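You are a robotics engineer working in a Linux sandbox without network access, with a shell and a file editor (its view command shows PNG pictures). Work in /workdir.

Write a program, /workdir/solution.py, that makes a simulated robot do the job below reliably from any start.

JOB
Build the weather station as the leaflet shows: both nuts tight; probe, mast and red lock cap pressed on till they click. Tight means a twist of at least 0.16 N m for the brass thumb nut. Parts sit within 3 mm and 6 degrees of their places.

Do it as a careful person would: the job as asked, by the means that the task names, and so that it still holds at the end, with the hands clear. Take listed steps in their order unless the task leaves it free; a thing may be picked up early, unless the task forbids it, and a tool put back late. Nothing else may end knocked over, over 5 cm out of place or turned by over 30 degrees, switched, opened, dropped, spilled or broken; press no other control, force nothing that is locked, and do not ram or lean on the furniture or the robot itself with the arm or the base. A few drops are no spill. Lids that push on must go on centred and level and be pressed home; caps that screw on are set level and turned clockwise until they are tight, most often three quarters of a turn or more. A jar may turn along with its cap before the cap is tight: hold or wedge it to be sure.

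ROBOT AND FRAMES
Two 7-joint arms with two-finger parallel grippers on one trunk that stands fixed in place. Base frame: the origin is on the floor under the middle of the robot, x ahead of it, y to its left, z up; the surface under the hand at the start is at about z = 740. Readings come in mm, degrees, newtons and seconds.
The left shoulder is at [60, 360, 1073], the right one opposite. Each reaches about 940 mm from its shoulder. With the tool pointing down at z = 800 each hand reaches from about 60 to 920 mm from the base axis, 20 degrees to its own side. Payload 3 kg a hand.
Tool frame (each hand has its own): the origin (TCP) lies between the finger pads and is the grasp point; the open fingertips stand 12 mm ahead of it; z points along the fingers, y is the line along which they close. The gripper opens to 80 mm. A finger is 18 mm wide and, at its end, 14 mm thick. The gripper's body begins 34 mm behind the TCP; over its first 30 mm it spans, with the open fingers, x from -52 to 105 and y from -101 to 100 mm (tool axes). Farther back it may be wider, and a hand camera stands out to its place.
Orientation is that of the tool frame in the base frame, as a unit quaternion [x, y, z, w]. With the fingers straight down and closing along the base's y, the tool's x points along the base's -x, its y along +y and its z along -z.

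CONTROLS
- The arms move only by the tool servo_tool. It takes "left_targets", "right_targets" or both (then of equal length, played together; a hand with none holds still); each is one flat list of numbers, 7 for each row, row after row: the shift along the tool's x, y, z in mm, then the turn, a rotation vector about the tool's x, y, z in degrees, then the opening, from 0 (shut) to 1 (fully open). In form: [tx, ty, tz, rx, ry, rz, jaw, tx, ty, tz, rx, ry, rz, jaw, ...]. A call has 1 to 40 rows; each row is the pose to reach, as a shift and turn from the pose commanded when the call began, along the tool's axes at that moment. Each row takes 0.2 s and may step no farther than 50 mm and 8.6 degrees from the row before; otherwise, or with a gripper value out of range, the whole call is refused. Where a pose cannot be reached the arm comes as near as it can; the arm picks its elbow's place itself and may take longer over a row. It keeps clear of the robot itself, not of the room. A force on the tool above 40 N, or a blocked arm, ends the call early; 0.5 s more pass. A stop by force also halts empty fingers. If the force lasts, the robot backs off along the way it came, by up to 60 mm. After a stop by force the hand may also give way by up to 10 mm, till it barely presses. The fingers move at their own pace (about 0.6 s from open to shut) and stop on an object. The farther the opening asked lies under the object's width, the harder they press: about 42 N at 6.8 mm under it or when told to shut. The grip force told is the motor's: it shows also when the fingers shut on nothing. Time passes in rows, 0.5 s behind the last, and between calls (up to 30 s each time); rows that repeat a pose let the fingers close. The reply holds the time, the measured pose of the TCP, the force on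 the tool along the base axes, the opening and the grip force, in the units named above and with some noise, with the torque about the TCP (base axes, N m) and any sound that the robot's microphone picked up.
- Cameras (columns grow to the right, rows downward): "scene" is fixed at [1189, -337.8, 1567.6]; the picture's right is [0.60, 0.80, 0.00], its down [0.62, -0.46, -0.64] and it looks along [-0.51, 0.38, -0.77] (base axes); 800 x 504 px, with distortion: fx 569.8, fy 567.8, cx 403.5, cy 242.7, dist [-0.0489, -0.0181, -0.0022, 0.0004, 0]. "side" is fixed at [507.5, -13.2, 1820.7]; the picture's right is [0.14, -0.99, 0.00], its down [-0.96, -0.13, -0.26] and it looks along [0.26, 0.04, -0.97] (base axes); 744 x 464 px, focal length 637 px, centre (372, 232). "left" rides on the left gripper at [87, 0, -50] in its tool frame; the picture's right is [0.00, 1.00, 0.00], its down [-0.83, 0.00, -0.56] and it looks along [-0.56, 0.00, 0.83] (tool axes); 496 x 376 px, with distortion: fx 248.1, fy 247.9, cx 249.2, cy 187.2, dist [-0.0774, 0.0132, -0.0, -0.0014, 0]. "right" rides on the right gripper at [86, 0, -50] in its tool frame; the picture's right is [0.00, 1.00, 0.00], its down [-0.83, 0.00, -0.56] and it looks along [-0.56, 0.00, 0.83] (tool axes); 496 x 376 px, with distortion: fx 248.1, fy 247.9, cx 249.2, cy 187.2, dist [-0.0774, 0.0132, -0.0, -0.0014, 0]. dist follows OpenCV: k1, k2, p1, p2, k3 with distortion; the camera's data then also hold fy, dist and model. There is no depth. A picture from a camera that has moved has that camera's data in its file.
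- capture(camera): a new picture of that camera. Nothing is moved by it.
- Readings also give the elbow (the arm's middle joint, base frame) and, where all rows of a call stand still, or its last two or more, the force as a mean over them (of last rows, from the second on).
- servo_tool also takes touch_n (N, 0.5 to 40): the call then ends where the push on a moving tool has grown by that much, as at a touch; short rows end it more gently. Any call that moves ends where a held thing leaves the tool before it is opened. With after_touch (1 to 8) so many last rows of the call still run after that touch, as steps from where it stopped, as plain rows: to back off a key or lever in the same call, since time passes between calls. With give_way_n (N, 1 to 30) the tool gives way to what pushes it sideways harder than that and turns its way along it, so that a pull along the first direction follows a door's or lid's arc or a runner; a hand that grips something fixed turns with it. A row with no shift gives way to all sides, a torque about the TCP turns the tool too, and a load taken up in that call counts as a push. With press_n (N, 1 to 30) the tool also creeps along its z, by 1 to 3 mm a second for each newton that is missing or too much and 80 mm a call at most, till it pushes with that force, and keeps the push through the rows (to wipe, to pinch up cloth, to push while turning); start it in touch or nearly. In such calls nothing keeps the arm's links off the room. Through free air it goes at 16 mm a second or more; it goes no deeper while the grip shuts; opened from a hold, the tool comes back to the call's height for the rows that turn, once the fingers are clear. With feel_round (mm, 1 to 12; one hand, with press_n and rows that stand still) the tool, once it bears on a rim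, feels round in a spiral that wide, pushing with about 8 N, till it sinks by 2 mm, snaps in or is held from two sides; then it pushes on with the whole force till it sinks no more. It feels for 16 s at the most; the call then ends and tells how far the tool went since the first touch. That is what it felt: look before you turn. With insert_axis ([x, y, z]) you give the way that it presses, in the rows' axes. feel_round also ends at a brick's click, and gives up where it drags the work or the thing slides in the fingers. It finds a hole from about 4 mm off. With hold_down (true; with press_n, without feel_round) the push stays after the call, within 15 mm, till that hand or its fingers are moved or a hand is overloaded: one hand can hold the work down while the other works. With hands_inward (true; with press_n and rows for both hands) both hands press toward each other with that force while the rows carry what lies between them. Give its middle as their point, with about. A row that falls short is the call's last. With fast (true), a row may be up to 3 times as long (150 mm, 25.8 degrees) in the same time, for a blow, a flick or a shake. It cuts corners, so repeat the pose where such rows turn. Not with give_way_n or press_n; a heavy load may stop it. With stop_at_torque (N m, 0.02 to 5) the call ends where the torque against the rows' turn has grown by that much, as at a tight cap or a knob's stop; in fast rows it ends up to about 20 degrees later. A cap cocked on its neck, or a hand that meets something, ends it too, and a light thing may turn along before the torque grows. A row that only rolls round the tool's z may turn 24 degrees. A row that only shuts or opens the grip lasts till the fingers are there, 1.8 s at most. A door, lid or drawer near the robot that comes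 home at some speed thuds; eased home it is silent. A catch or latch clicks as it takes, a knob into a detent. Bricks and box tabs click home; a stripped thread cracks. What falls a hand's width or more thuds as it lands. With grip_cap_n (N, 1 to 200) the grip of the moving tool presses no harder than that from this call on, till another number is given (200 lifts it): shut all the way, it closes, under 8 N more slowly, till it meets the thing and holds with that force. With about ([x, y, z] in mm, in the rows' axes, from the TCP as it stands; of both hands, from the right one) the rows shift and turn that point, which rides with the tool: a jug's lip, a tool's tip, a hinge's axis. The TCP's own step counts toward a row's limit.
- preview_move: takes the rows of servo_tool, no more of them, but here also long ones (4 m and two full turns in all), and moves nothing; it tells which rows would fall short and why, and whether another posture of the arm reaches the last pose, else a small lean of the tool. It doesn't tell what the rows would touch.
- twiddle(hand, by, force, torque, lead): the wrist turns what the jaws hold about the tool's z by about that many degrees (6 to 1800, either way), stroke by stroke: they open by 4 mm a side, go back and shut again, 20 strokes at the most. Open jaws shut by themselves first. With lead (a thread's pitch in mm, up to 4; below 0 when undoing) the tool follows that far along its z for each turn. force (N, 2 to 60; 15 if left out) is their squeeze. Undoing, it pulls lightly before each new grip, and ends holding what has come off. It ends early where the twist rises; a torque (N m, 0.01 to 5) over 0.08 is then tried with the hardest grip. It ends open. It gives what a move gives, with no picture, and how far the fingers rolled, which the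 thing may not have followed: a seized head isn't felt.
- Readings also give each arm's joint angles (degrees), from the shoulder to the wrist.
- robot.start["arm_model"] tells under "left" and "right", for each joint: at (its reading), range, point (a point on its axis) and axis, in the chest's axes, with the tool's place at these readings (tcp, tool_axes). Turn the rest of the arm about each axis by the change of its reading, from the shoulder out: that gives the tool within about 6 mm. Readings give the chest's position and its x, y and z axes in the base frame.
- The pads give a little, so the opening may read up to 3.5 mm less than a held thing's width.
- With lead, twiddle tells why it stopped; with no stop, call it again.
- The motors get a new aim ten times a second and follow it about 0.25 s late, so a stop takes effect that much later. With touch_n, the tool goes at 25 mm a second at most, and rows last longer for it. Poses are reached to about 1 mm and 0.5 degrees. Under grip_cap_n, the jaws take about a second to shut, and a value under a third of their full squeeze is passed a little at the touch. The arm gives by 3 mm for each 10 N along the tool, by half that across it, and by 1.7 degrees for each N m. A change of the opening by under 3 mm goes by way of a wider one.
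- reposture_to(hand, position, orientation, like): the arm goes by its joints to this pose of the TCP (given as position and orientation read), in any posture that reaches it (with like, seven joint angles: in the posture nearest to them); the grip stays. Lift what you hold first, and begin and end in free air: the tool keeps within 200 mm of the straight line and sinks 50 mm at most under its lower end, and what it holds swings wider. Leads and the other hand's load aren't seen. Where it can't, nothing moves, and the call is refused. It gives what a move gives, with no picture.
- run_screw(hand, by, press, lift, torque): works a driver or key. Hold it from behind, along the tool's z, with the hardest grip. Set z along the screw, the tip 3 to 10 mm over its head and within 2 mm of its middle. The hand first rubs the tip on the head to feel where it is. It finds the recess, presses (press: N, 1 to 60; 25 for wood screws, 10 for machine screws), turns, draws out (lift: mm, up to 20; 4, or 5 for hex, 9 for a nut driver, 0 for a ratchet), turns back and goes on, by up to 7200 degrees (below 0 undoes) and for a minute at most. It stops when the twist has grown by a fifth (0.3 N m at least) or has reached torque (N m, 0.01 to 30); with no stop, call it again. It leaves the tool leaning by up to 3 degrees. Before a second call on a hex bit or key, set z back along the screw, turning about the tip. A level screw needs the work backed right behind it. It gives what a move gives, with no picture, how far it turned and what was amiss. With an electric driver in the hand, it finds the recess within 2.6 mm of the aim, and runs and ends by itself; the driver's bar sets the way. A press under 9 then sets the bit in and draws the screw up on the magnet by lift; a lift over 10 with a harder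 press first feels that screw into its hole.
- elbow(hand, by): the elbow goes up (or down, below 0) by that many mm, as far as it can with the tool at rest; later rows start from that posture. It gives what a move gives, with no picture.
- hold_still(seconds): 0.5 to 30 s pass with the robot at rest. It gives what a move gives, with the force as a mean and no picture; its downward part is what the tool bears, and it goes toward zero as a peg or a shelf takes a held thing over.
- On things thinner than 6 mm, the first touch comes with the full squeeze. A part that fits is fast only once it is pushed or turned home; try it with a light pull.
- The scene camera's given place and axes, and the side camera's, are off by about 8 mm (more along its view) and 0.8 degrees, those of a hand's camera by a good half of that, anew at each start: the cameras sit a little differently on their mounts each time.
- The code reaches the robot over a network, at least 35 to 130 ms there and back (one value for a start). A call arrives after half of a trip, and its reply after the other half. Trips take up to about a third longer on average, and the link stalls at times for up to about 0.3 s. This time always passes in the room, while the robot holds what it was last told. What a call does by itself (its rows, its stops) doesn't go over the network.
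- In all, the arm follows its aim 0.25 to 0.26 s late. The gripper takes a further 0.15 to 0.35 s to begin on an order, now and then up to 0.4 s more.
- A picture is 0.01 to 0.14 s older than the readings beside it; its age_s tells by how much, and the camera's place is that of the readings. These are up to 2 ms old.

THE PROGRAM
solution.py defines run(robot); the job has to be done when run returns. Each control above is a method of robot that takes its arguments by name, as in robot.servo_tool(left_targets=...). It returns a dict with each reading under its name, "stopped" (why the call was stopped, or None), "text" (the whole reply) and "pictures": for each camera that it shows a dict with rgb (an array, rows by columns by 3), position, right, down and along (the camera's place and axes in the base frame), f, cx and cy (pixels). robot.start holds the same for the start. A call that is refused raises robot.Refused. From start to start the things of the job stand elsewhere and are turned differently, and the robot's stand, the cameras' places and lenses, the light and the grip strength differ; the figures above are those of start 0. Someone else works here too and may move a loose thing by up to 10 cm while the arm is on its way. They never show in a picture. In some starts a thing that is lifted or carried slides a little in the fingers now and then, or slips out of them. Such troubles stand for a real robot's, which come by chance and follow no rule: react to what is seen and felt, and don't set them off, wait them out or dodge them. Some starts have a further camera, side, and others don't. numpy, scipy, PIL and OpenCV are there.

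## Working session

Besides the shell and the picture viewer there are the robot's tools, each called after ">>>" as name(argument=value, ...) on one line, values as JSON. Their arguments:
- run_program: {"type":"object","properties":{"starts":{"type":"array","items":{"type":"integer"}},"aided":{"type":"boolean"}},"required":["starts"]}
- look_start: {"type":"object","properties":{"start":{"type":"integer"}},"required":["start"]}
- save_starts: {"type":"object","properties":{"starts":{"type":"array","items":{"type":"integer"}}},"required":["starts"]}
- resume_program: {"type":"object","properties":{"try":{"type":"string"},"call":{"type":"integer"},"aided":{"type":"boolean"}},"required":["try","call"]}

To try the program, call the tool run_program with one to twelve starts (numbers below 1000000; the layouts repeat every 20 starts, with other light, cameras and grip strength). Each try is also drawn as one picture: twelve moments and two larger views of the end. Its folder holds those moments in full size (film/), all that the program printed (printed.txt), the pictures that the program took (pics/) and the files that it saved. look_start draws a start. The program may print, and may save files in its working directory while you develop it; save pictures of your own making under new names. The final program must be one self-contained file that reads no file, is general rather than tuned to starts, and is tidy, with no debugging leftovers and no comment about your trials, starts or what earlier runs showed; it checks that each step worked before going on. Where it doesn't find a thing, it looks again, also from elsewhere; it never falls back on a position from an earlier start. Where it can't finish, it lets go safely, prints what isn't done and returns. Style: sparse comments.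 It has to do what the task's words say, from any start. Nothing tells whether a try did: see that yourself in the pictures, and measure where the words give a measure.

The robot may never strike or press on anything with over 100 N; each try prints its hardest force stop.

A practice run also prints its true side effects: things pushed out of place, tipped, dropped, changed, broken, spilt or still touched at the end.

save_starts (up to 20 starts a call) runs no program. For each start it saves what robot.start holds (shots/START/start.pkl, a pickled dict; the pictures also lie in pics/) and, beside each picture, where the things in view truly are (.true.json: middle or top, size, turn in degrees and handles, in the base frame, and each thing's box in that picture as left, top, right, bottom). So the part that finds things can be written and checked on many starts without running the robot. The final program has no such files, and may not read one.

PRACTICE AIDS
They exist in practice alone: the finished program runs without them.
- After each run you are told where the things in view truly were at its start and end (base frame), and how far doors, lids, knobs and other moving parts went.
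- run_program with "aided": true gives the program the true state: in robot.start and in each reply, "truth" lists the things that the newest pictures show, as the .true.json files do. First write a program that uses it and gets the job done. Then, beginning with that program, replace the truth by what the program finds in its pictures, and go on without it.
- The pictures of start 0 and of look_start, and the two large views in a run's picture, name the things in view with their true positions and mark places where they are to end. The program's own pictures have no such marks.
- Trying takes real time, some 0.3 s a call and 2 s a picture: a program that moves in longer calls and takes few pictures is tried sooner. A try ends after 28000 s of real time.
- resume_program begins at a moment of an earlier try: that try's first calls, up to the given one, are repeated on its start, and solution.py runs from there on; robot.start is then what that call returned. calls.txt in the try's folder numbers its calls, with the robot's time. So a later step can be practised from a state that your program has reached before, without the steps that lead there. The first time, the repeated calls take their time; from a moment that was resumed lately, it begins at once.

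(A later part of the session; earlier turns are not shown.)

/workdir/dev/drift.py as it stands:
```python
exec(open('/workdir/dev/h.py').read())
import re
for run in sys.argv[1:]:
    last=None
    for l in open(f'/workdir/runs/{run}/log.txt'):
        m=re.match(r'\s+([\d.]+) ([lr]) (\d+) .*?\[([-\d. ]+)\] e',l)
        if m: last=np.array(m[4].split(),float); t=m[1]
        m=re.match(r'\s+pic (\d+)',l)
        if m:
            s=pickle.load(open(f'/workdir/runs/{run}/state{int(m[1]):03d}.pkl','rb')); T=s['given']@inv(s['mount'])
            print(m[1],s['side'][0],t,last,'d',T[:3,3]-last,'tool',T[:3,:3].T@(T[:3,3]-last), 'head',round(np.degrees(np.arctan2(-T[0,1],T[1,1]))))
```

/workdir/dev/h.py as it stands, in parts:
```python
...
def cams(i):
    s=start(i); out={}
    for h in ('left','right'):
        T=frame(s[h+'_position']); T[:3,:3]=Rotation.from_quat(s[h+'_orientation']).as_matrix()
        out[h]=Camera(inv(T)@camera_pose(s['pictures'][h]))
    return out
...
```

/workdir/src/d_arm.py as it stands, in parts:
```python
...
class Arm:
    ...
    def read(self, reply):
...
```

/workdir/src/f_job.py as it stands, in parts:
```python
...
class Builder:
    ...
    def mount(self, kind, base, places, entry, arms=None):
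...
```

```bash
cd /workdir && cat > dev/mounts.py <<'E'
exec(open('/workdir/dev/h.py').read())
M={'left':[],'right':[]}
for i in range(20):
    c=cams(i)
    for h in c: M[h].append(np.r_[c[h].mount[:3,3],Rotation.from_matrix(c[h].mount[:3,:3]).as_euler('zyx',degrees=True)])
for h in M:
    a=np.array(M[h]); print(h,a.mean(0),a.std(0)); print(a[:5])
E
timeout 100 python3 -u dev/mounts.py; timeout 100 python3 -u dev/drift.py 014_start1 | awk 'NR>10' | cut -c1-110 | awk 'NR%3==0'
```

```text
left [ 86.3    0.02 -50.16  89.98 -34.21  -0.02] [0.61 0.33 0.28 0.04 0.04 0.04]
[[ 87.7   -0.5  -49.6   89.98 -34.12   0.01]
 [ 86.1    0.4  -50.2   89.99 -34.2   -0.06]
 [ 86.1    0.4  -50.1   89.87 -34.19  -0.08]
 [ 86.3    0.3  -50.3   89.97 -34.22  -0.09]
 [ 85.5    0.1  -50.2   89.99 -34.24   0.  ]]
right [ 86.3   -0.04 -51.64  89.97 -34.21  -0.02] [0.66 0.59 0.33 0.04 0.04 0.04]
[[ 86.7    0.3  -52.    89.98 -34.12  -0.  ]
 [ 85.8   -0.2  -51.4   90.   -34.21  -0.04]
 [ 85.6    0.2  -51.4   89.87 -34.22  -0.06]
 [ 85.2    0.5  -51.9   89.97 -34.21  -0.1 ]
 [ 85.8   -0.9  -51.9   89.99 -34.23   0.01]]
13 r 108.3 [836.4 -83.2 845.6] d [ 0.9   0.03 -0.28] tool [-0.51  0.23  0.76] head -13
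16 l 139.5 [663.9 214.8 807.8] d [-0.2   0.31  0.2 ] tool [ 0.31 -0.2  -0.2 ] head -90
19 l 201.5 [666.3 381.6 807.4] d [-0.32  0.35  0.2 ] tool [ 0.34 -0.33 -0.2 ] head -90
22 l 268.1 [757.7 380.2 806.5] d [-0.31  0.54  0.14] tool [ 0.54 -0.31 -0.13] head -90
25 l 294.0 [757.2  43.4 922.1] d [-0.71  0.48  0.04] tool [ 0.49 -0.71 -0.04] head -89
28 l 323.7 [754.9  41.9 923.8] d [-0.26  0.6   0.25] tool [ 0.6  -0.26 -0.25] head -90
31 l 360.7 [756.6  43.3 928.4] d [ 0.02  0.16 -0.23] tool [0.2  0.02 0.2 ] head -89
34 l 397.8 [757.3  44.7 922.2] d [-0.26  0.53  0.09] tool [ 0.53 -0.26 -0.1 ] head -89
37 l 430.6 [760.5  84.9 923.9] d [-0.06  0.03  0.05] tool [ 0.06 -0.01 -0.05] head -29
40 l 723.9 [755.6   2.1 923.9] d [-0.26 -0.27  0.75] tool [-0.01 -0.38 -0.75] head -45
43 r 1030.9 [753.2  43.8 951.2] d [ 0.42 -0.04  0.03] tool [-0.27 -0.33  0.03] head 45
46 r 1060.8 [755.1  45.3 981.8] d [ 0.39 -0.18 -0.05] tool [-0.14 -0.4   0.07] head 45
49 r 1095.8 [755.9  41.3 978.8] d [ 0.26 -0.51  0.05] tool [ 0.03 -0.57 -0.06] head 30
52 r 1123.6 [757.5  23.1 980.1] d [ 0.2  -0.4  -0.06] tool [ 0.4  -0.21 -0.02] head 90
55 r 1159.8 [772.2  53.7 981.9] d [ 0.16 -0.06 -0.09] tool [-0.09 -0.13  0.12] head 29
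58 r 1191.6 [741.9  52.5 981.1] d [ 0.09 -0.15 -0.34] tool [-0.12 -0.08  0.36] head -30
61 l 1226.3 [757.2  41.5 993.1] d [-0.35  0.22  0.42] tool [ 0.41 -0.1  -0.42] head -46
```

```bash
cd /workdir && ls && wc -l src/*.py && cat src/a_geom.py src/b_kit.py
```

```text
build.py
dev
lg.sh
lib_dev.py
mont.py
pics
runs
shots
show.sh
solution.py
src
start0
  171 src/a_geom.py
  109 src/b_kit.py
  340 src/c_view.py
  124 src/d_arm.py
  103 src/e_plan.py
  388 src/f_job.py
   32 src/z_dev.py
 1267 total
"""Builds the weather station: probe, louvre plates, roof, nuts, mast, bearing, hub, cups and cap.

The hand cameras are calibrated on the kit itself, and parts are found by fitting their outlines
to the pictures. Lengths are in mm, angles in degrees, poses are 4x4 matrices.
"""
import collections
import functools
import itertools

import cv2
import numpy as np
from numpy.linalg import inv, norm
from scipy.optimize import least_squares
from scipy.spatial import ConvexHull
from scipy.spatial.transform import Rotation

UP = np.array([0.0, 0.0, 1.0])


class Trouble(Exception):
    """A step did not work out."""


# ---------------------------------------------------------------- geometry

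def frame(shift=(0, 0, 0), turn=(0, 0, 0)):
    pose = np.eye(4)
    pose[:3, :3] = Rotation.from_rotvec(turn, degrees=True).as_matrix()
    pose[:3, 3] = shift
    return pose


def at(x=0.0, y=0.0, z=0.0, yaw=0.0):
    return frame((x, y, z), (0, 0, yaw))


def tool_pose(position, yaw=0.0, lean=0.0):
    """Fingers down, then leant towards the heading yaw; the camera trails behind."""
    return at(*position, yaw) @ frame(turn=(0, 180 - lean, 0))


def moved(pose, points):
    return points @ pose[:3, :3].T + pose[:3, 3]


def nudged(pose, shift=(0, 0, 0), turn=(0, 0, 0)):
    """The pose shifted, and turned about its own origin, along the base axes."""
    result = frame(pose[:3, 3] + shift, turn)
    result[:3, :3] = result[:3, :3] @ pose[:3, :3]
    return result


def turn_of(pose):
    return Rotation.from_matrix(pose[:3, :3]).as_rotvec(degrees=True)


def yaw_of(pose):
    return np.degrees(np.arctan2(pose[1, 0] - pose[0, 1], pose[0, 0] + pose[1, 1]))


def tilt_of(pose):
    return np.degrees(np.arccos(np.clip(pose[2, 2], -1, 1)))


def wrap(angle, period=360.0):
    return (angle + period / 2) % period - period / 2


def circle(radius, z, x=0.0, y=0.0):
    n = 4 * int(np.clip(2.5 + radius / 3, 3, 8))
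    a = np.arange(n) * 2 * np.pi / n
    radius = radius / (1 - (np.pi / n) ** 2 / 3)
    return np.c_[x + radius * np.cos(a), y + radius * np.sin(a), np.full(n, z)]


def rounded(length, width, radius, z):
    ring = circle(radius, z)
    signs = [(1, 1), (-1, 1), (-1, -1), (1, -1)]
    quarter = len(ring) // 4
    return np.vstack([np.roll(ring, -i * quarter, 0)[:quarter + 1]
                      + [sx * (length / 2 - radius), sy * (width / 2 - radius), 0]
                      for i, (sx, sy) in enumerate(signs)])


def lathe(*profile, x=0.0):
    return np.vstack([circle(radius, z, x) for radius, z in profile])


def box(xs, ys, zs):
    return np.stack(np.meshgrid(xs, ys, zs, indexing='ij'), -1).reshape(-1, 3).astype(float)


def along(a, b, pitch=2.5):
    """Samples of the segment from a to b: point, direction and the length each stands for."""
    length = norm(b - a)
    n = int(np.ceil(length / pitch))
    return [[*(a + (b - a) * (i + 0.5) / n), *((b - a) / length), length / n] for i in range(n)]


class Solid:
    """A convex piece, with samples of its edges and its skin."""

    def __init__(self, points, colour=None, drawn=True):
        hull = ConvexHull(points)
        normals = hull.equations[:, :3]
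        self.colour = colour
        self.planes = np.unique(hull.equations.round(5), axis=0)
        self.middle = (points.min(0) + points.max(0)) / 2
        self.radius = norm(points - self.middle, axis=1).max()
        self.edges = np.array([
            [*sample, *normals[i], *normals[j]]
            for i, corners in enumerate(hull.simplices) for k, j in enumerate(hull.neighbors[i])
            if drawn and j > i and normals[i] @ normals[j] < 0.9999
            for sample in along(*points[np.delete(corners, k)])]).reshape(-1, 13)
        a, b, c = points[hull.simplices].transpose(1, 0, 2)
        area = np.cumsum(norm(np.cross(b - a, c - a), axis=1)) / 2
        count = np.arange(int(area[-1] / 9) + 8) + 0.5
        face = np.searchsorted(area, count / len(count) * area[-1])
        u, v = np.sqrt(count * 0.7549 % 1)[:, None], (count * 0.5698 % 1)[:, None]
        self.skin = a[face] * (1 - u) + b[face] * u * (1 - v) + c[face] * u * v
        self.normals = normals[face]
        self.cloud = np.vstack([self.skin, points[hull.vertices]])

    def gap(self, points):
        return (points @ self.planes[:, :3].T + self.planes[:, 3]).max(1)

    def hides(self, points, eye, margin):
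        start = points @ self.planes[:, :3].T + self.planes[:, 3] - margin
        rate = self.planes[:, :3] @ eye + self.planes[:, 3] - margin - start
        rate[np.abs(rate) < 1e-9] = 1e-9
        cut = -start / rate
        return np.where(rate < 0, cut, 0).max(1).clip(0) < np.where(rate > 0, cut, 1).min(1).clip(None, 1)


class Shape:
    """Convex pieces, and the lines that show on them (rims of holes and the like)."""

    def __init__(self, solids, marks=()):
        self.solids = solids
        self.cloud = np.vstack([s.cloud for s in solids])
        self.middle = (self.cloud.min(0) + self.cloud.max(0)) / 2
        self.radius = norm(self.cloud - self.middle, axis=1).max()
        self.middles = np.array([s.middle for s in solids])
        self.radii = np.array([s.radius for s in solids])
        self.edges = np.vstack([s.edges for s in solids])
        self.marks = np.array([sample for loop in marks for a, b in zip(loop, np.roll(loop, -1, 0))
                               for sample in along(a, b)]).reshape(-1, 7)

    def outline(self, eye):
        sight = eye - self.edges[:, :3]
        rim = (sight * self.edges[:, 7:10]).sum(1) * (sight * self.edges[:, 10:]).sum(1) < 0
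        return np.vstack([self.edges[rim, :7], self.marks])

    def hides(self, points, eye, margin):
        hidden = np.zeros(len(points), bool)
        sight = points - eye
        towards = self.middles - eye
        aside = (towards ** 2).sum(1) - (sight @ towards.T) ** 2 / (sight ** 2).sum(1)[:, None]
        for solid, near in zip(self.solids, (aside < (self.radii + 2) ** 2).T):
            if near.any():
                hidden[near] |= solid.hides(points[near], eye, margin)
        return hidden

    def gap(self, points):
        least = 30.0
        for solid in self.solids:
            near = points[norm(points - solid.middle, axis=1) < solid.radius + least]
            if len(near):
                least = min(least, solid.gap(near).min())
        return least


# ---------------------------------------------------------------- the kit and the hand

SPAN = 42.0         # rods, either side of the foot's middle
ROD_TOP = 139.0
SOCKET_RADIUS = 17.8
RODS = (-SPAN, SPAN)
THIRDS = (0, 120, -120)


def cup_bowl():
    rings = np.vstack([circle(17.8 * np.cos(a), 17.8 * np.sin(a)) for a in np.radians([0, 18, 36, 54, 72, 86])])
    return moved(frame((46.5, -6.1, 7), (-90, 0, 0)), rings)


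def hub_socket(angle):
    square = np.array([(1, 1, 0), (-1, 1, 0), (-1, -1, 0), (1, -1, 0)]) * 4.05
    return moved(at(yaw=angle) @ at(SOCKET_RADIUS, 0, 12), square)


def louvre():
    return np.vstack([rounded(129.6, 57.8, 28.8, 0), rounded(129.6, 57.8, 28.8, 7.5), rounded(119, 47, 23.4, 12)])


SHAPES = {
    'foot': Shape(
        [Solid(np.vstack([rounded(149, 84.4, 9.6, z) for z in (0, 14)]), 'green', drawn=False),
         Solid(lathe((7.9, 14), (7.9, 28)))]
        + [Solid(lathe((2.9, 30), (2.9, ROD_TOP - 1), (1.8, ROD_TOP), x=x)) for x in RODS]
        + [Solid(lathe((6.5, 14), (6.5, 30), x=x), drawn=False) for x in RODS],
        [rounded(148.6, 84.2, 9.4, 14), circle(3.3, 28)]),
    'plate': Shape([Solid(louvre(), 'white')] + [Solid(lathe((7, 12), (7, 17), x=x), drawn=False) for x in RODS],
                   [circle(12.8, 12)] + [circle(3.7, 17, x) for x in RODS]),
    'roof': Shape([Solid(louvre(), 'teal')], [circle(5.1, 12)] + [circle(3.6, 12, x) for x in RODS]),
    'nut': Shape([Solid(lathe((11.1, 0), (11.1, 13.3)), 'brass')], [circle(11.05, 13.3), circle(3.85, 13.3)]),
    'probe': Shape([Solid(lathe((7.6, 0), (7.6, 19.6)), 'black'),
                    Solid(lathe((7.5, 19.6), (7.5, 39.7), (4.9, 44)), 'brass'),
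                    Solid(lathe((1.75, -12), (1.75, 0)))]),
    'mast': Shape([Solid(lathe((8.8, 0), (8.8, 40)), 'steel'),
                   Solid(lathe((3.6, 40), (3.6, 61.7))),
                   Solid(lathe((2.3, 61.7), (2.3, 69), (1.7, 70))),
                   Solid(lathe((4.5, -10), (4.5, 0)))]),
    'bearing': Shape([Solid(lathe((11, 0), (11, 7)), 'seal')], [circle(radius, 7) for radius in (4, 5.8, 9.34)]),
    'hub': Shape([Solid(lathe((25.7, 0), (25.7, 12)), 'orange')], [circle(4, 12)] + [hub_socket(a) for a in THIRDS]),
    'cup': Shape([Solid(box((-5.8, 5.8), (-5.8, 5.8), (0, 14)), 'black'),
                  Solid(box((5.8, 30), (-2.6, 2.6), (4.8, 9.4)), 'black'),
                  Solid(cup_bowl(), 'black'),
                  Solid(box((-3.65, 3.65), (-3.65, 3.65), (-10, 0)), 'black')]),
    'cap': Shape([Solid(lathe((7.55, 0), (7.55, 19.6), (5.2, 24)), 'red')]),
}

HOLDERS = {
    'probe': Shape([Solid(lathe((11, -14), (11, 0)), 'wood')]),
    'mast': Shape([Solid(lathe((12.9, -12), (12.9, 0)), 'wood')]),
    'bearing': Shape([Solid(box((-5.5, 5.5), (-16, 16), (-6, 0)), 'wood')]),
    'cup': Shape([Solid(box((-9.1, 9.1), (-9.1, 9.1), (-18, 0)), 'wood')]),
}

HOLDER_HEIGHT = {'probe': 14, 'mast': 12, 'bearing': 6, 'cup': 18}
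COUNT = {'roof': 1, 'plate': 5, 'foot': 1, 'hub': 1, 'cup': 3, 'cap': 1, 'bearing': 1, 'probe': 1, 'mast': 1, 'nut': 2}
PERIOD = {'foot': 180, 'plate': 180, 'roof': 180, 'hub': 120, 'cup': 360}     # the others are round

# Each colour is a measure of log(red / green), log(green / blue) and log brightness, taken
# relative to the mat, with the least value that a part of that colour shows.
COLOURS = {
    'white': (lambda a, b, v: v - 2 * np.maximum(b - 0.15, 0) - 2 * np.abs(a - 0.05), -0.9),
    'teal': (lambda a, b, v: -a, 0.3),
    'green': (lambda a, b, v: 4 * np.maximum(0.2 - np.abs(a + 0.2), 0), 0.1),
    'brass': (lambda a, b, v: b - 2 * np.maximum(a - 0.45, 0) + 2 * np.maximum(v - 0.5, 0), 0.25),
    'seal': (lambda a, b, v: a - b, 0.08),
    'red': (lambda a, b, v: a - b, 0.4),
    'orange': (lambda a, b, v: a + b / 2, 0.4),
    'black': (lambda a, b, v: -v, 0.2),
    'steel': (lambda a, b, v: 2 * np.minimum(a, 0.2) + np.minimum(-v, 0.5) - np.maximum(b - 0.4, 0), -0.6),
    'wood': (lambda a, b, v: a + b, 0.2),
}

FINGER = Shape([Solid(box((-9, 9), (0, 14), (-6, 12)), drawn=False),
                Solid(np.vstack([box((-9, 9), (9, 15.5), (-6,)), box((-10.5, 10.5), (18, 26.5), (-23, -36))]),
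                      drawn=False)])
PALM = Shape([Solid(np.vstack([box((-20, 20), (-101, 101), (-34,)), box((-27, 27), (-103, 103), (-67,)),
                               box((-32, 32), (-103, 103), (-105,))]), drawn=False),
              Solid(box((-52, -20), (-17, 17), (-45, -80)), drawn=False),
              Solid(box((72, 105), (-15, 15), (-34, -66)), drawn=False),
              Solid(np.vstack([box((25, 35), (-8, 8), (-78, -92)), box((80, 95), (-8, 8), (-55, -68))]), drawn=False),
              Solid(lathe((50, -100), (55, -260)), drawn=False)])


def finger_poses(tool, opening):
    return [tool @ at(0, opening / 2), tool @ at(0, -opening / 2, 0, 180)]


class Part:
    def __init__(self, kind, pose, shape=None):
        self.kind = kind
        self.pose = pose
        self.shape = shape or SHAPES[kind]

    @property
    def position(self):
        return self.pose[:3, 3]

    def cloud(self):
        return moved(self.pose, self.shape.cloud)


def holder_of(part):
    return Part('holder', at(*part.position, yaw_of(part.pose)), HOLDERS[part.kind])
```

```bash
cd /workdir && cat src/c_view.py
```

```text
# ---------------------------------------------------------------- pictures

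def camera_pose(picture):
    pose = frame(picture['position'])
    axes = np.array([picture['right'], picture['down'], picture['along']]).T
    pose[:3, :3] = Rotation.from_matrix(axes).as_matrix()
    return pose


class Camera:
    """A hand camera: its given mount, and the correction found by calibration."""

    def __init__(self, mount):
        self.mount = mount
        self.grey = None
        self.correct(np.zeros(9))

    def correct(self, fix):
        self.fix = fix      # shift, turn, then cx, cy and f
        self.offset = frame(fix[:3], fix[3:6])


class View:
    def __init__(self, picture, camera, opening):
        self.camera = camera
        self.given = camera_pose(picture)
        self.tool = self.given @ inv(camera.mount)
        self.fingers = [Part('finger', pose, FINGER) for pose in finger_poses(self.tool, opening)]
        self.focal = np.array([picture['f'], picture.get('fy', picture['f'])], float)
        self.centre = np.array([picture['cx'], picture['cy']]) - 0.5
        self.dist = np.array(picture.get('dist', [0] * 5), float)
        self.rgb = cv2.GaussianBlur(np.asarray(picture['rgb'], np.float32), (0, 0), 0.7)
        self.size = np.array(self.rgb.shape[1::-1])
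        if camera.grey is None:
            camera.grey = np.median(self.rgb[50:240, 60:-60].reshape(-1, 3), 0)
        soft = np.log(cv2.GaussianBlur(self.rgb, (0, 0), 0.6) + 20)
        gx, gy = (cv2.Sobel(soft, -1, dx, 1 - dx) / 8 for dx in (1, 0))
        xx, yy, xy = (gx * gx).sum(2), (gy * gy).sum(2), (gx * gy).sum(2)
        scale = cv2.dilate(xx + yy, np.ones((5, 5))) + 0.04 ** 2
        self.grain = np.dstack([xx - yy, 2 * xy]) / scale[..., None]

    @property
    def pose(self):
        return self.given @ self.camera.offset

    @property
    def eye(self):
        return self.pose[:3, 3]

    def project(self, points):
        pose, fix = self.pose, self.camera.fix
        local = (points - pose[:3, 3]) @ pose[:3, :3]
        depth = np.maximum(local[..., 2], 1)
        x, y = (local[..., 0] / depth).clip(-2, 2), (local[..., 1] / depth).clip(-2, 2)
        k1, k2, p1, p2, _ = self.dist
        r2 = np.minimum(x * x + y * y, 2.5)
        gain = 1 + k1 * r2 + k2 * r2 * r2
        flat = np.stack([x * gain + 2 * p1 * x * y + p2 * (r2 + 2 * x * x),
                         y * gain + 2 * p2 * x * y + p1 * (r2 + 2 * y * y)], -1)
        return flat * (self.focal + fix[8]) + self.centre + fix[6:8]

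    def sample(self, image, pixels):
        columns, rows = np.rint(pixels).astype(int).clip(0, self.size - 1).T
        return image[rows.T, columns.T]

    def tint(self, colour, pixels):
        logs = np.log(self.sample(self.rgb, pixels) / self.camera.grey + 0.08)
        return COLOURS[colour][0](logs[..., 0] - logs[..., 1], logs[..., 1] - logs[..., 2], logs.max(-1))

    def sees(self, points, things=()):
        """Which points lie in the picture, behind neither the hand nor the things."""
        pixels = self.project(points)
        eye = self.eye
        seen = ((pixels > 4) & (pixels < self.size - [5, 16])).all(1)
        seen &= (points - eye) @ self.pose[:3, 2] > 15
        if not seen.any():
            return seen
        blockers = self.fingers + list(things)
        sight = points[seen] - eye
        towards = np.array([moved(thing.pose, thing.shape.middle) for thing in blockers]) - eye
        aside = (towards ** 2).sum(1) - ((sight @ towards.T) ** 2 / (sight ** 2).sum(1)[:, None]).max(0)
        for thing, squared in zip(blockers, aside):
            if squared < (thing.shape.radius + 2) ** 2:
                back = inv(thing.pose)
                margin = 1.5 if thing.kind == 'finger' else -0.4
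                seen[seen] = ~thing.shape.hides(moved(back, points[seen]), moved(back, eye), margin)
        return seen

    def outline(self, part, things=()):
        """The part's visible edge points, their normals in the picture and their lengths in pixels."""
        edges = part.shape.outline(moved(inv(part.pose), self.eye))
        points = moved(part.pose, edges[:, :3])
        seen = self.sees(points, [part] + [t for t in things if t is not part])
        points, edges = points[seen], edges[seen]
        run = (self.project(points + 0.1 * edges[:, 3:6] @ part.pose[:3, :3].T) - self.project(points)) * 10
        length = norm(run, axis=1) + 1e-9
        return points, run[:, ::-1] * [1, -1] / length[:, None], length * edges[:, 6]

    def edge_match(self, points, normals, weights):
        """How well edges of the picture run along the points; these may come in batches."""
        double = np.c_[normals[:, 0] ** 2 - normals[:, 1] ** 2, 2 * normals[:, 0] * normals[:, 1]]
        match = (self.sample(self.grain, self.project(points)) * double).sum(-1)
        return match @ weights

    def find_edges(self, pixels, normals, reach):
        """The distance along each normal to the best edge within reach, and its contrast."""
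        steps = np.arange(-np.ceil(reach) - 1.5, np.ceil(reach) + 1.6, 0.5)
        line = (pixels[:, None] + normals[:, None] * steps[:, None]).astype(np.float32)
        profile = cv2.remap(self.rgb, line[..., 0], line[..., 1], cv2.INTER_CUBIC,
                            borderMode=cv2.BORDER_REPLICATE)
        slope = norm(profile[:, 2:] - profile[:, :-2], axis=2)
        left, mid, right = slope[:, :-2], slope[:, 1:-1], slope[:, 2:]
        steps = steps[2:-2]
        contrast = mid * ((mid >= left) & (mid > right)) / (profile[:, 2:-2].mean(2) + 20)
        best = np.arange(len(pixels)), np.argmax(np.sqrt(contrast) * np.exp(-0.5 * (steps / reach) ** 2), 1)
        bend = np.minimum(left[best] - 2 * mid[best] + right[best], -1e-6)
        return steps[best[1]] + (0.25 * (left[best] - right[best]) / bend).clip(-0.5, 0.5), contrast[best]


FLAT = np.eye(6)[[0, 1, 5]]     # freedoms: shifts in mm, then turns in degrees, along the base axes
SLIDE = np.eye(6)[:2]
FREE = np.eye(6)
FIX_SPREAD = np.array([6, 6, 6, 0.7, 0.7, 0.7, 1.5, 1.5, 1.0])


class Body:
    """Parts that move as one during a fit; each row of freedoms is a motion of one expected spread."""

    def __init__(self, parts, freedoms):
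        self.parts = parts
        self.freedoms = np.asarray(freedoms, float).reshape(-1, 6)
        self.travel = np.zeros(len(self.freedoms))

    def step(self, amounts):
        self.travel += amounts
        motion = amounts @ self.freedoms
        change = nudged(self.parts[0].pose, motion[:3], motion[3:]) @ inv(self.parts[0].pose)
        for part in self.parts:
            part.pose = change @ part.pose


def fit(views, bodies, things=(), reaches=(3, 2, 1.5, 1.5), camera=None, rise=0.0):
    """Moves the bodies until their outlines lie on the pictures' edges; returns the share that do.

    With a camera, its correction is fitted as well, and the bodies' common height within about rise.
    """
    ends = np.cumsum([0] + [len(body.freedoms) for body in bodies])
    share = 0.0
    for reach in reaches:
        rows, misses, weights = [], [], []
        for view, (i, body) in itertools.product(views, enumerate(bodies)):
            for part in body.parts:
                points, normals, lengths = view.outline(part, things)
                if len(points) < 4:
                    continue
                pixels = view.project(points)
                miss, contrast = view.find_edges(pixels, normals, reach)
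                pull = np.stack([((view.project(points + 0.05 * axis) - pixels) * normals).sum(1) * 20
                                 for axis in np.eye(3)], 1)
                swing = np.radians(np.cross(points - body.parts[0].position, pull))
                row = np.zeros((len(points), ends[-1] + (10 if camera else 0)))
                row[:, ends[i]:ends[i + 1]] = np.c_[pull, swing] @ body.freedoms.T
                if camera:
                    axes = view.pose[:3, :3]
                    zoom = ((pixels - view.centre) / view.focal * normals).sum(1)
                    row[:, -10:-1] = FIX_SPREAD * np.c_[
                        -pull @ axes, -np.radians(np.cross(points - view.eye, pull)) @ axes, normals, zoom]
                    row[:, -1] = pull[:, 2] * rise
                rows.append(row)
                misses.append(np.where(contrast > 0.04, miss, 99))
                weights.append(np.c_[lengths, np.minimum(lengths, 3) * np.minimum(contrast / 0.2, 1)])
        if not rows:
            return 0.0
        rows, misses, (lengths, weights) = np.vstack(rows), np.concatenate(misses), np.vstack(weights).T
        prior = np.concatenate([body.travel for body in bodies]
                               + ([camera.fix / FIX_SPREAD, [0]] if camera else []))
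        step = np.zeros(len(prior))
        for _ in range(6):
            trust = weights / (1 + ((misses - rows @ step) / (0.2 + reach / 4)) ** 2) ** 2
            step = np.linalg.solve(rows.T @ (rows * trust[:, None]) + np.eye(len(step)),
                                   rows.T @ (trust * misses) - prior)
        for i, body in enumerate(bodies):
            body.step(step[ends[i]:ends[i + 1]])
        if camera:
            camera.correct(camera.fix + step[-10:-1] * FIX_SPREAD)
            for part in (part for body in bodies for part in body.parts):
                part.pose = nudged(part.pose, step[-1] * rise * UP)
        share = lengths @ (np.abs(misses - rows @ step) < 1.0) / lengths.sum()
    return share


def hunt(views, parts, span, things=(), pitch=1.0, yaws=(0,), plane=None):
    """Slides and turns the parts in the plane to where their outlines match best; returns the match."""
    plane = at(*parts[0].position) if plane is None else plane
    steps = np.arange(-span, span + pitch / 2, pitch)
    shifts = box(steps, steps, (0,)) @ plane[:3, :3].T
    start = [part.pose for part in parts]
    best, best_change = -1.0, np.eye(4)
    for yaw in yaws:
        change = plane @ at(yaw=yaw) @ inv(plane)
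        for part, pose in zip(parts, start):
            part.pose = change @ pose
        match, length = np.zeros(len(shifts)), 0.0
        for view in views:
            points, normals, lengths = map(np.concatenate, zip(*[view.outline(p, [*parts, *things]) for p in parts]))
            if lengths.sum() > 25:
                some = slice(None, None, 1 + len(points) // 120)
                weights = lengths[some] * lengths.sum() / lengths[some].sum()
                match += view.edge_match(points[some] + shifts[:, None], normals[some], weights)
                length += lengths.sum()
        if length and match.max() / length > best:
            best, best_change = match.max() / length, frame(shifts[match.argmax()]) @ change
    for part, pose in zip(parts, start):
        part.pose = best_change @ pose
    return best


def calibrate(camera, views, parts, rise):
    """Corrects the camera's mount from views of the same parts; returns the change in their height."""
    sightings = []
    for view, (i, part) in itertools.product(views, enumerate(parts)):
        middle = moved(part.pose, part.shape.middle)
        trial = Part(part.kind, part.pose)
        if view.sees(middle[None])[0] and hunt([view], [trial], 20) > 0.35:
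            sightings.append((view, i, middle, view.project(moved(trial.pose, part.shape.middle))))
    if len(sightings) < 8:
        raise Trouble('too few parts in view to calibrate the camera')

    def misses(x):
        camera.correct(np.r_[x[:3], np.zeros(6)])
        shifts = np.c_[x[4:].reshape(-1, 2), np.full(len(parts), x[3] * rise / 8)]
        return np.concatenate([view.project(middle + shifts[i]) - pixel for view, i, middle, pixel in sightings]
                              + [x / 8])

    height = parts[0].position[2]
    x = least_squares(misses, np.zeros(4 + 2 * len(parts)), loss='soft_l1').x
    x = least_squares(misses, x, loss='cauchy').x
    camera.correct(np.r_[x[:3], np.zeros(6)])
    for part, shift in zip(parts, x[4:].reshape(-1, 2)):
        part.pose = nudged(part.pose, (*shift, x[3] * rise / 8))
    share = fit(views, [Body([part], FLAT * 5) for part in parts], parts, (4, 3, 2, 1.5, 1.5), camera, rise)
    if share < 0.5:
        raise Trouble('the camera could not be calibrated')
    return parts[0].position[2] - height


def likeness(views, parts, things=()):
    """How well the pictures show the parts where they are posed, 0 to 1; None if they are out of sight."""
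    matched = length = 0.0
    tints = {}
    for view, part in itertools.product(views, parts):
        points, normals, lengths = view.outline(part, [*parts, *things])
        matched += view.edge_match(points, normals, lengths) if len(points) else 0
        length += lengths.sum()
        for solid in (solid for solid in part.shape.solids if solid.colour):
            some = slice(None, None, 1 + len(solid.skin) // 120)
            points = moved(part.pose, solid.skin[some])
            sight = view.eye - points
            points = points[(solid.normals[some] @ part.pose[:3, :3].T * sight).sum(1) > 0.5 * norm(sight, axis=1)]
            points = points[view.sees(points, [*parts, *things])]
            tints.setdefault(solid.colour, []).extend(view.tint(solid.colour, view.project(points)))
    if length < 40:
        return None
    if any(len(values) > 4 and np.percentile(values, 60) < COLOURS[colour][1] for colour, values in tints.items()):
        return 0.0
    return matched / length


def spots(view, part, middle, reach, things, count):
    """Poses about middle, turned and slid from the part's, where its colour stands out in its shape."""
    colour = part.shape.solids[0].colour
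    pieces = [moved(part.pose, s.cloud) - part.position for s in part.shape.solids if s.colour == colour]
    whole = np.vstack(pieces)
    pitch = np.clip(part.shape.radius / 14, 2, 4)
    half = int(norm(whole[:, :2], axis=1).max() / pitch) + 5
    aim = (view.eye + 180 * view.pose[:3, 2])[:2]
    low, high = np.maximum(np.subtract(middle, reach), aim - 190), np.minimum(np.add(middle, reach), aim + 190)
    if (low >= high).any():
        return []
    xs, ys = (np.arange(a - half * pitch, b + half * pitch, pitch) for a, b in zip(low, high))
    grid = box(xs, ys, (part.position[2] + whole[:, 2].mean(),))
    seen = view.sees(grid + (grid - view.eye) / 2, things).reshape(len(xs), -1).astype(np.float32)
    tint = view.tint(colour, view.project(grid)).reshape(seen.shape).astype(np.float32) * seen
    if tilt_of(part.pose) % 175 > 5:
        yaws = np.arange(0, 360, 10)
    else:
        yaws = np.arange(0, 1 if part.kind == 'hub' else PERIOD.get(part.kind, 1), 10)
    scores = []
    for yaw in yaws:
        inside = np.zeros((2 * half + 1,) * 2, np.float32)
        for piece in pieces:
            corners = np.rint(moved(at(yaw=yaw), piece)[:, 1::-1] / pitch).astype(np.int32) + half
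            cv2.fillConvexPoly(inside, cv2.convexHull(corners), 1)
        means = []
        for mask in (inside, cv2.dilate(inside, np.ones((7, 7))) - inside):
            total, cover = (cv2.filter2D(image, -1, mask / mask.sum(), borderType=cv2.BORDER_CONSTANT)
                            for image in (tint, seen))
            means.append(np.where(cover > 0.5, total / (np.abs(cover) + 1e-6), np.nan))
        scores.append(np.nan_to_num(means[0] - means[1]))
    score, turn = np.max(scores, 0), np.argmax(scores, 0)
    score[:half] = score[-half:] = score[:, :half] = score[:, -half:] = 0
    poses = []
    while len(poses) < count and score.max() > 0.1:
        i, j = np.unravel_index(score.argmax(), score.shape)
        poses.append(at(xs[i], ys[j], 0, yaws[turn[i, j]]) @ at(*-part.position[:2]) @ part.pose)
        score[np.hypot(xs[:, None] - xs[i], ys - ys[j]) < max(16, 0.8 * np.ptp(whole, axis=0)[:2].min())] = 0
    return poses


def overlaps(part, things):
    core = moved(part.pose, np.vstack([part.shape.middles[:1], part.shape.cloud[::4]]))
    return any(thing.shape.gap(moved(inv(thing.pose), core)) < -2.5 for thing in things)


def find(views, kind, rest, middle, reach, things, count=1):
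    """Candidates (likeness, part) for count parts of that kind lying as rest does, best first."""
    in_holder = kind in HOLDERS and kind != 'bearing' and tilt_of(rest) < 5
    found = []
    for view in views:
        sure = [part for score, part in found if score > 0.35]
        if len(sure) >= count:
            break
        for pose in spots(view, Part(kind, rest), middle, reach, [*things, *sure], count - len(sure) + 2):
            parts = [Part(kind, pose)]
            parts += [holder_of(parts[0])] if in_holder else []
            if kind == 'hub':
                hunt([view], parts, 6, things, yaws=range(0, 120, 5))
            elif kind in PERIOD or tilt_of(rest) > 5:
                hunt([view], parts, 9, things, 1.5, range(-9, 10, 3))
            else:
                hunt([view], parts, 20 if in_holder else 3 if kind == 'bearing' else 8, things)
            if (likeness([view], parts, things) or 0) > 0.15:
                fit(views, [Body(parts, FLAT * 4)], things, (3, 1.5))
                score = likeness(views, parts, things) or 0.0
                rivals = [item for item in found if overlaps(parts[0], [item[1]])]
                if score > max([0.15] + [item[0] for item in rivals]) and not overlaps(parts[0], things):
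                    found = [item for item in found if item not in rivals] + [(score, parts[0])]
    return sorted(found, key=lambda item: -item[0])
```

```bash
cd /workdir && cat src/d_arm.py src/e_plan.py
```

```text
# ---------------------------------------------------------------- the arms

class Arm:
    def __init__(self, robot, side):
        self.robot = robot
        self.side = side
        self.sign = 1 if side == 'left' else -1
        self.shoulder = np.array([60.0, 360.0 * self.sign, 1073.0])
        self.clicked = False
        self.read(robot.start)
        self.aim = self.pose
        self.jaw = min(self.opening, 80.0)
        self.camera = Camera(inv(self.pose) @ camera_pose(robot.start['pictures'][side]))
        self.rest = tool_pose((480, 390 * self.sign, 1020), -20 * self.sign)
        self.load = None        # the part in the fingers
        self.hold = None        # its pose in the tool frame

    def read(self, reply):
        self.pose = frame(reply[self.side + '_position'])
        self.pose[:3, :3] = Rotation.from_quat(reply[self.side + '_orientation']).as_matrix()
        self.force = np.array(reply[self.side + '_ft_force'])
        self.moment = np.array(reply[self.side + '_moment'])
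        self.opening = reply[self.side + '_opening']
        self.stopped = reply['stopped'] or ''
        heard = ' '.join(line for line in reply['text'].splitlines() if line.startswith('heard'))
        self.clicked |= 'snap' in heard or 'click' in heard
        self.reply = reply  # DEV

    def wrist(self, tool):
        flange = tool[:3, 3] - 207 * tool[:3, 2]
        back = self.shoulder - flange
        back -= tool[:3, 2] * (back @ tool[:3, 2])
        return flange + 88 * back / norm(back)

    def stretch(self, tool):
        return norm(self.wrist(tool) - self.shoulder)

    def twist(self, tool):
        """The roll of the wrist from the middle of its range, and the tool's heading counted that way round."""
        out = tool[:3, 3] - 207 * tool[:3, 2] - self.shoulder
        middle = np.degrees(np.arctan2(out[1], out[0])) - 45 * self.sign
        roll = wrap(np.degrees(np.arctan2(-tool[0, 1], tool[1, 1])) - middle)
        return roll, middle + roll

    def reaches(self, tool):
        return self.stretch(tool) < 718 and abs(self.twist(tool)[0]) < 148

    def line(self, start, goal, step=40.0):
        swing = self.twist(goal)[1] - self.twist(start)[1]
        rest = turn_of(inv(start) @ at(yaw=-swing) @ goal)
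        shift = goal[:3, 3] - start[:3, 3]
        count = int(max(norm(shift) / step, (abs(swing) + norm(rest)) / 7.5)) + 1
        return [nudged(start @ frame(turn=rest * s), shift * s, swing * s * UP)
                for s in np.arange(1, count + 1) / count]

    def follow(self, poses, jaw=None, **options):
        """Plays the poses as rows; False if the call was stopped on the way."""
        self.jaw = self.jaw if jaw is None else jaw
        while poses:
            rows = []
            for pose in poses[:40]:
                relative = inv(self.aim) @ pose
                if norm(turn_of(relative)) > 130:
                    break
                rows.append([*relative[:3, 3], *turn_of(relative), self.jaw / 80])
            played, poses = [self.aim] + poses[:len(rows)], poses[len(rows):]
            self.read(self.robot.servo_tool(**{self.side + '_targets': np.ravel(rows).tolist()}, **options))
            log(self, 'servo', played[-1], len(rows), options)  # DEV
            self.aim = played[-1]
            if "on the row's line" in self.stopped:
                fine = [pose for a, b in zip(played, played[1:]) for pose in self.line(a, b, 0.2)]
                self.aim = min(fine, key=lambda pose: norm(pose[:3, 3] - self.pose[:3, 3]))
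            elif self.stopped or 'press_n' in options or norm(self.aim[:3, 3] - self.pose[:3, 3]) > 5:
                self.aim = self.pose
            if self.stopped:
                return False
        return True

    def move(self, goal, jaw=None, step=40.0, pause=0, **options):
        return self.follow(self.line(self.aim, goal, step) + [goal] * pause, jaw, **options)

    def trim(self, goal, within, axes=(1, 1, 1)):
        """Takes out what the servo leaves of the error."""
        for _ in range(3):
            miss = (goal[:3, 3] - self.pose[:3, 3]) * axes
            if norm(miss) < within:
                break
            self.move(nudged(self.aim, miss * 0.8), pause=1)

    def settle(self, goal):
        self.move(goal, step=15, pause=1)
        self.trim(goal, 0.5, (1, 1, 0))

    def shift(self, offset, **options):
        return self.move(nudged(self.aim, offset), **options)

    def grip(self, jaw):
        self.follow([self.aim] * 3, jaw)

    def press(self, force, rows=5, **options):
        down = (self.aim[:3, :3].T @ -UP).tolist()
        self.follow([self.aim] * rows, press_n=force, insert_axis=down, **options)

    def roll(self, angle, step=24.0, **options):
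        """Turns clockwise about the fingers' axis."""
        count = int(abs(angle) / (step - 0.1)) + 1
        return self.follow([self.aim @ at(yaw=angle * (i + 1) / count) for i in range(count)], **options)

    def rest_a_moment(self, seconds=0.5):
        """Holds still, which also gives the force as a mean; returns how far the hand still went."""
        before = self.pose[:3, 3]
        self.read(self.robot.hold_still(seconds=seconds))
        log(self, 'still', self.aim, 0, {})  # DEV
        return norm(self.pose[:3, 3] - before)

    def look(self):
        for _ in range(4):
            if self.rest_a_moment() < 0.25:
                break
        view = View(self.robot.capture(camera=self.side)['pictures'][self.side], self.camera, self.opening)
        keep(self, view)  # DEV
        self.pose = view.tool
        return view

# ---------------------------------------------------------------- room to move

PAD = 7.0       # the point of the pads that grips lies this far ahead of the TCP
GRIP_HEIGHT = {'plate': 8, 'roof': 8, 'nut': 8, 'probe': 33.5, 'mast': 33, 'bearing': 4.5, 'hub': 8,
               'cup': 8, 'cap': 19}
WIDTH = {'plate': 58, 'roof': 58, 'nut': 22.5, 'probe': 15, 'mast': 17.6, 'bearing': 22, 'hub': 51.5,
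         'cup': 12, 'cap': 15}
LEANS = (0, 6, 12, 18, 24, 31, 38, 44)


def pick_jaw(kind):
    return WIDTH[kind] + 16


def release_jaw(kind):
    return WIDTH[kind] + 7


def grasp_pose(kind, yaw, lean, lift=0.0):
    """A pose of the tool in the part's frame."""
    return tool_pose((0, 0, GRIP_HEIGHT[kind] + lift), yaw, lean) @ at(z=-PAD)


class Room:
    """What the hands must keep clear of: the things, the mat, and the leaflet sloping up behind the kit."""

    def __init__(self, things, mat, back):
        self.cloud = np.vstack([np.zeros((0, 3))] + [thing.cloud() for thing in things])
        self.mat = mat
        self.back = back

    def near(self, pose, radius):
        return moved(inv(pose), self.cloud[((self.cloud - pose[:3, 3]) ** 2).sum(1) < radius ** 2])

    def for_fingers(self, tool, jaw):
        local = self.near(tool, 95)
        local[:, 1] = np.abs(local[:, 1]) - jaw / 2
        lowest = min(moved(pose, FINGER.cloud)[:, 2].min() for pose in finger_poses(tool, jaw))
        return min(FINGER.gap(local), lowest - self.mat - 1)

    def for_palm(self, arm, tool):
        palm = moved(tool, PALM.cloud)
        height = palm[:, 2] - self.mat
        wrist = norm(self.cloud - arm.wrist(tool), axis=1).min(initial=200) - 70
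        return min(PALM.gap(self.near(tool, 260)), height.min(), wrist,
                   (self.back + 0.62 * height - palm[:, 0]).min() + 6)

    def allows(self, arm, tool, jaw, margin, finger_margin=1.5):
        return self.for_fingers(tool, jaw) >= finger_margin and self.for_palm(arm, tool) >= margin

    def allows_passing(self, arm, tool, jaw):
        if arm.load:
            pose = tool @ arm.hold
            if arm.load.shape.gap(self.near(pose, arm.load.shape.radius * 2 + 20)) < 12:
                return False
        return self.allows(arm, tool, jaw, 14, 12)


def choose_grasp(arms, part, seats, before, after, shun=()):
    """The easiest (arm, grasp, seat, release height) that takes the part to one of the seats.

    Before and after are the rooms for picking and for placing.
    """
    kind = part.kind
    yaws = (0, 180) if kind in ('plate', 'roof', 'cup') else range(-180, 180, 15)
    slides = range(0, 70, 3) if kind == 'plate' else (0,)

    def effort(arm, tool):
        return (max(arm.stretch(tool) - 690, 0) / 5) ** 2 + abs(arm.twist(tool)[0] - 30 * arm.sign) / 15

    options = []
    for arm, lean, lift in itertools.product(arms, LEANS, (0, 1.5, 3, 4.5)):
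        grasps = {yaw: grasp_pose(kind, yaw, lean, lift) for yaw in yaws}
        picks = [(effort(arm, part.pose @ g), yaw) for yaw, g in grasps.items() if arm.reaches(part.pose @ g)]
        puts = [(effort(arm, seat @ g), i, yaw) for i, seat in enumerate(seats) for yaw, g in grasps.items()
                if arm.reaches(seat @ g) and arm.reaches(nudged(seat @ g, 60 * UP))]
        options += [(lean / 2 + lift * 2 + a + b + 50 * shun.count((arm, lean)), arm, lean, lift, yaw, i, put_yaw)
                    for a, yaw in picks for b, i, put_yaw in puts if (yaw - put_yaw) % PERIOD.get(kind, 15) == 0]
    options.sort(key=lambda option: option[0])

    @functools.cache
    def release_height(arm, lean, lift, yaw, seat, margin):
        tool = (part.pose if seat is None else seats[seat]) @ grasp_pose(kind, yaw, lean, lift)
        room, jaw = (before, pick_jaw(kind)) if seat is None else (after, release_jaw(kind))
        if seat is None and after.for_fingers(tool, WIDTH[kind]) < 1.5:
            return None
        for low in (0,) if seat is None else slides:
            if all(room.allows(arm, nudged(tool, (low + up) * UP), jaw, margin) for up in (0, 12, 30, 55)):
                return low
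        return None

    for margin in (4,) if kind == 'plate' else (8, 3):
        for _, arm, lean, lift, yaw, i, put_yaw in options:
            if release_height(arm, lean, lift, yaw, None, margin) is not None:
                low = release_height(arm, lean, lift, put_yaw, i, margin)
                if low is not None:
                    return Plan(arm, lean, grasp_pose(kind, yaw, lean, lift), i, put_yaw - yaw, low)
    raise Trouble(f'no way to grip the {kind}')


Plan = collections.namedtuple('Plan', 'arm lean grasp seat spin release')
```

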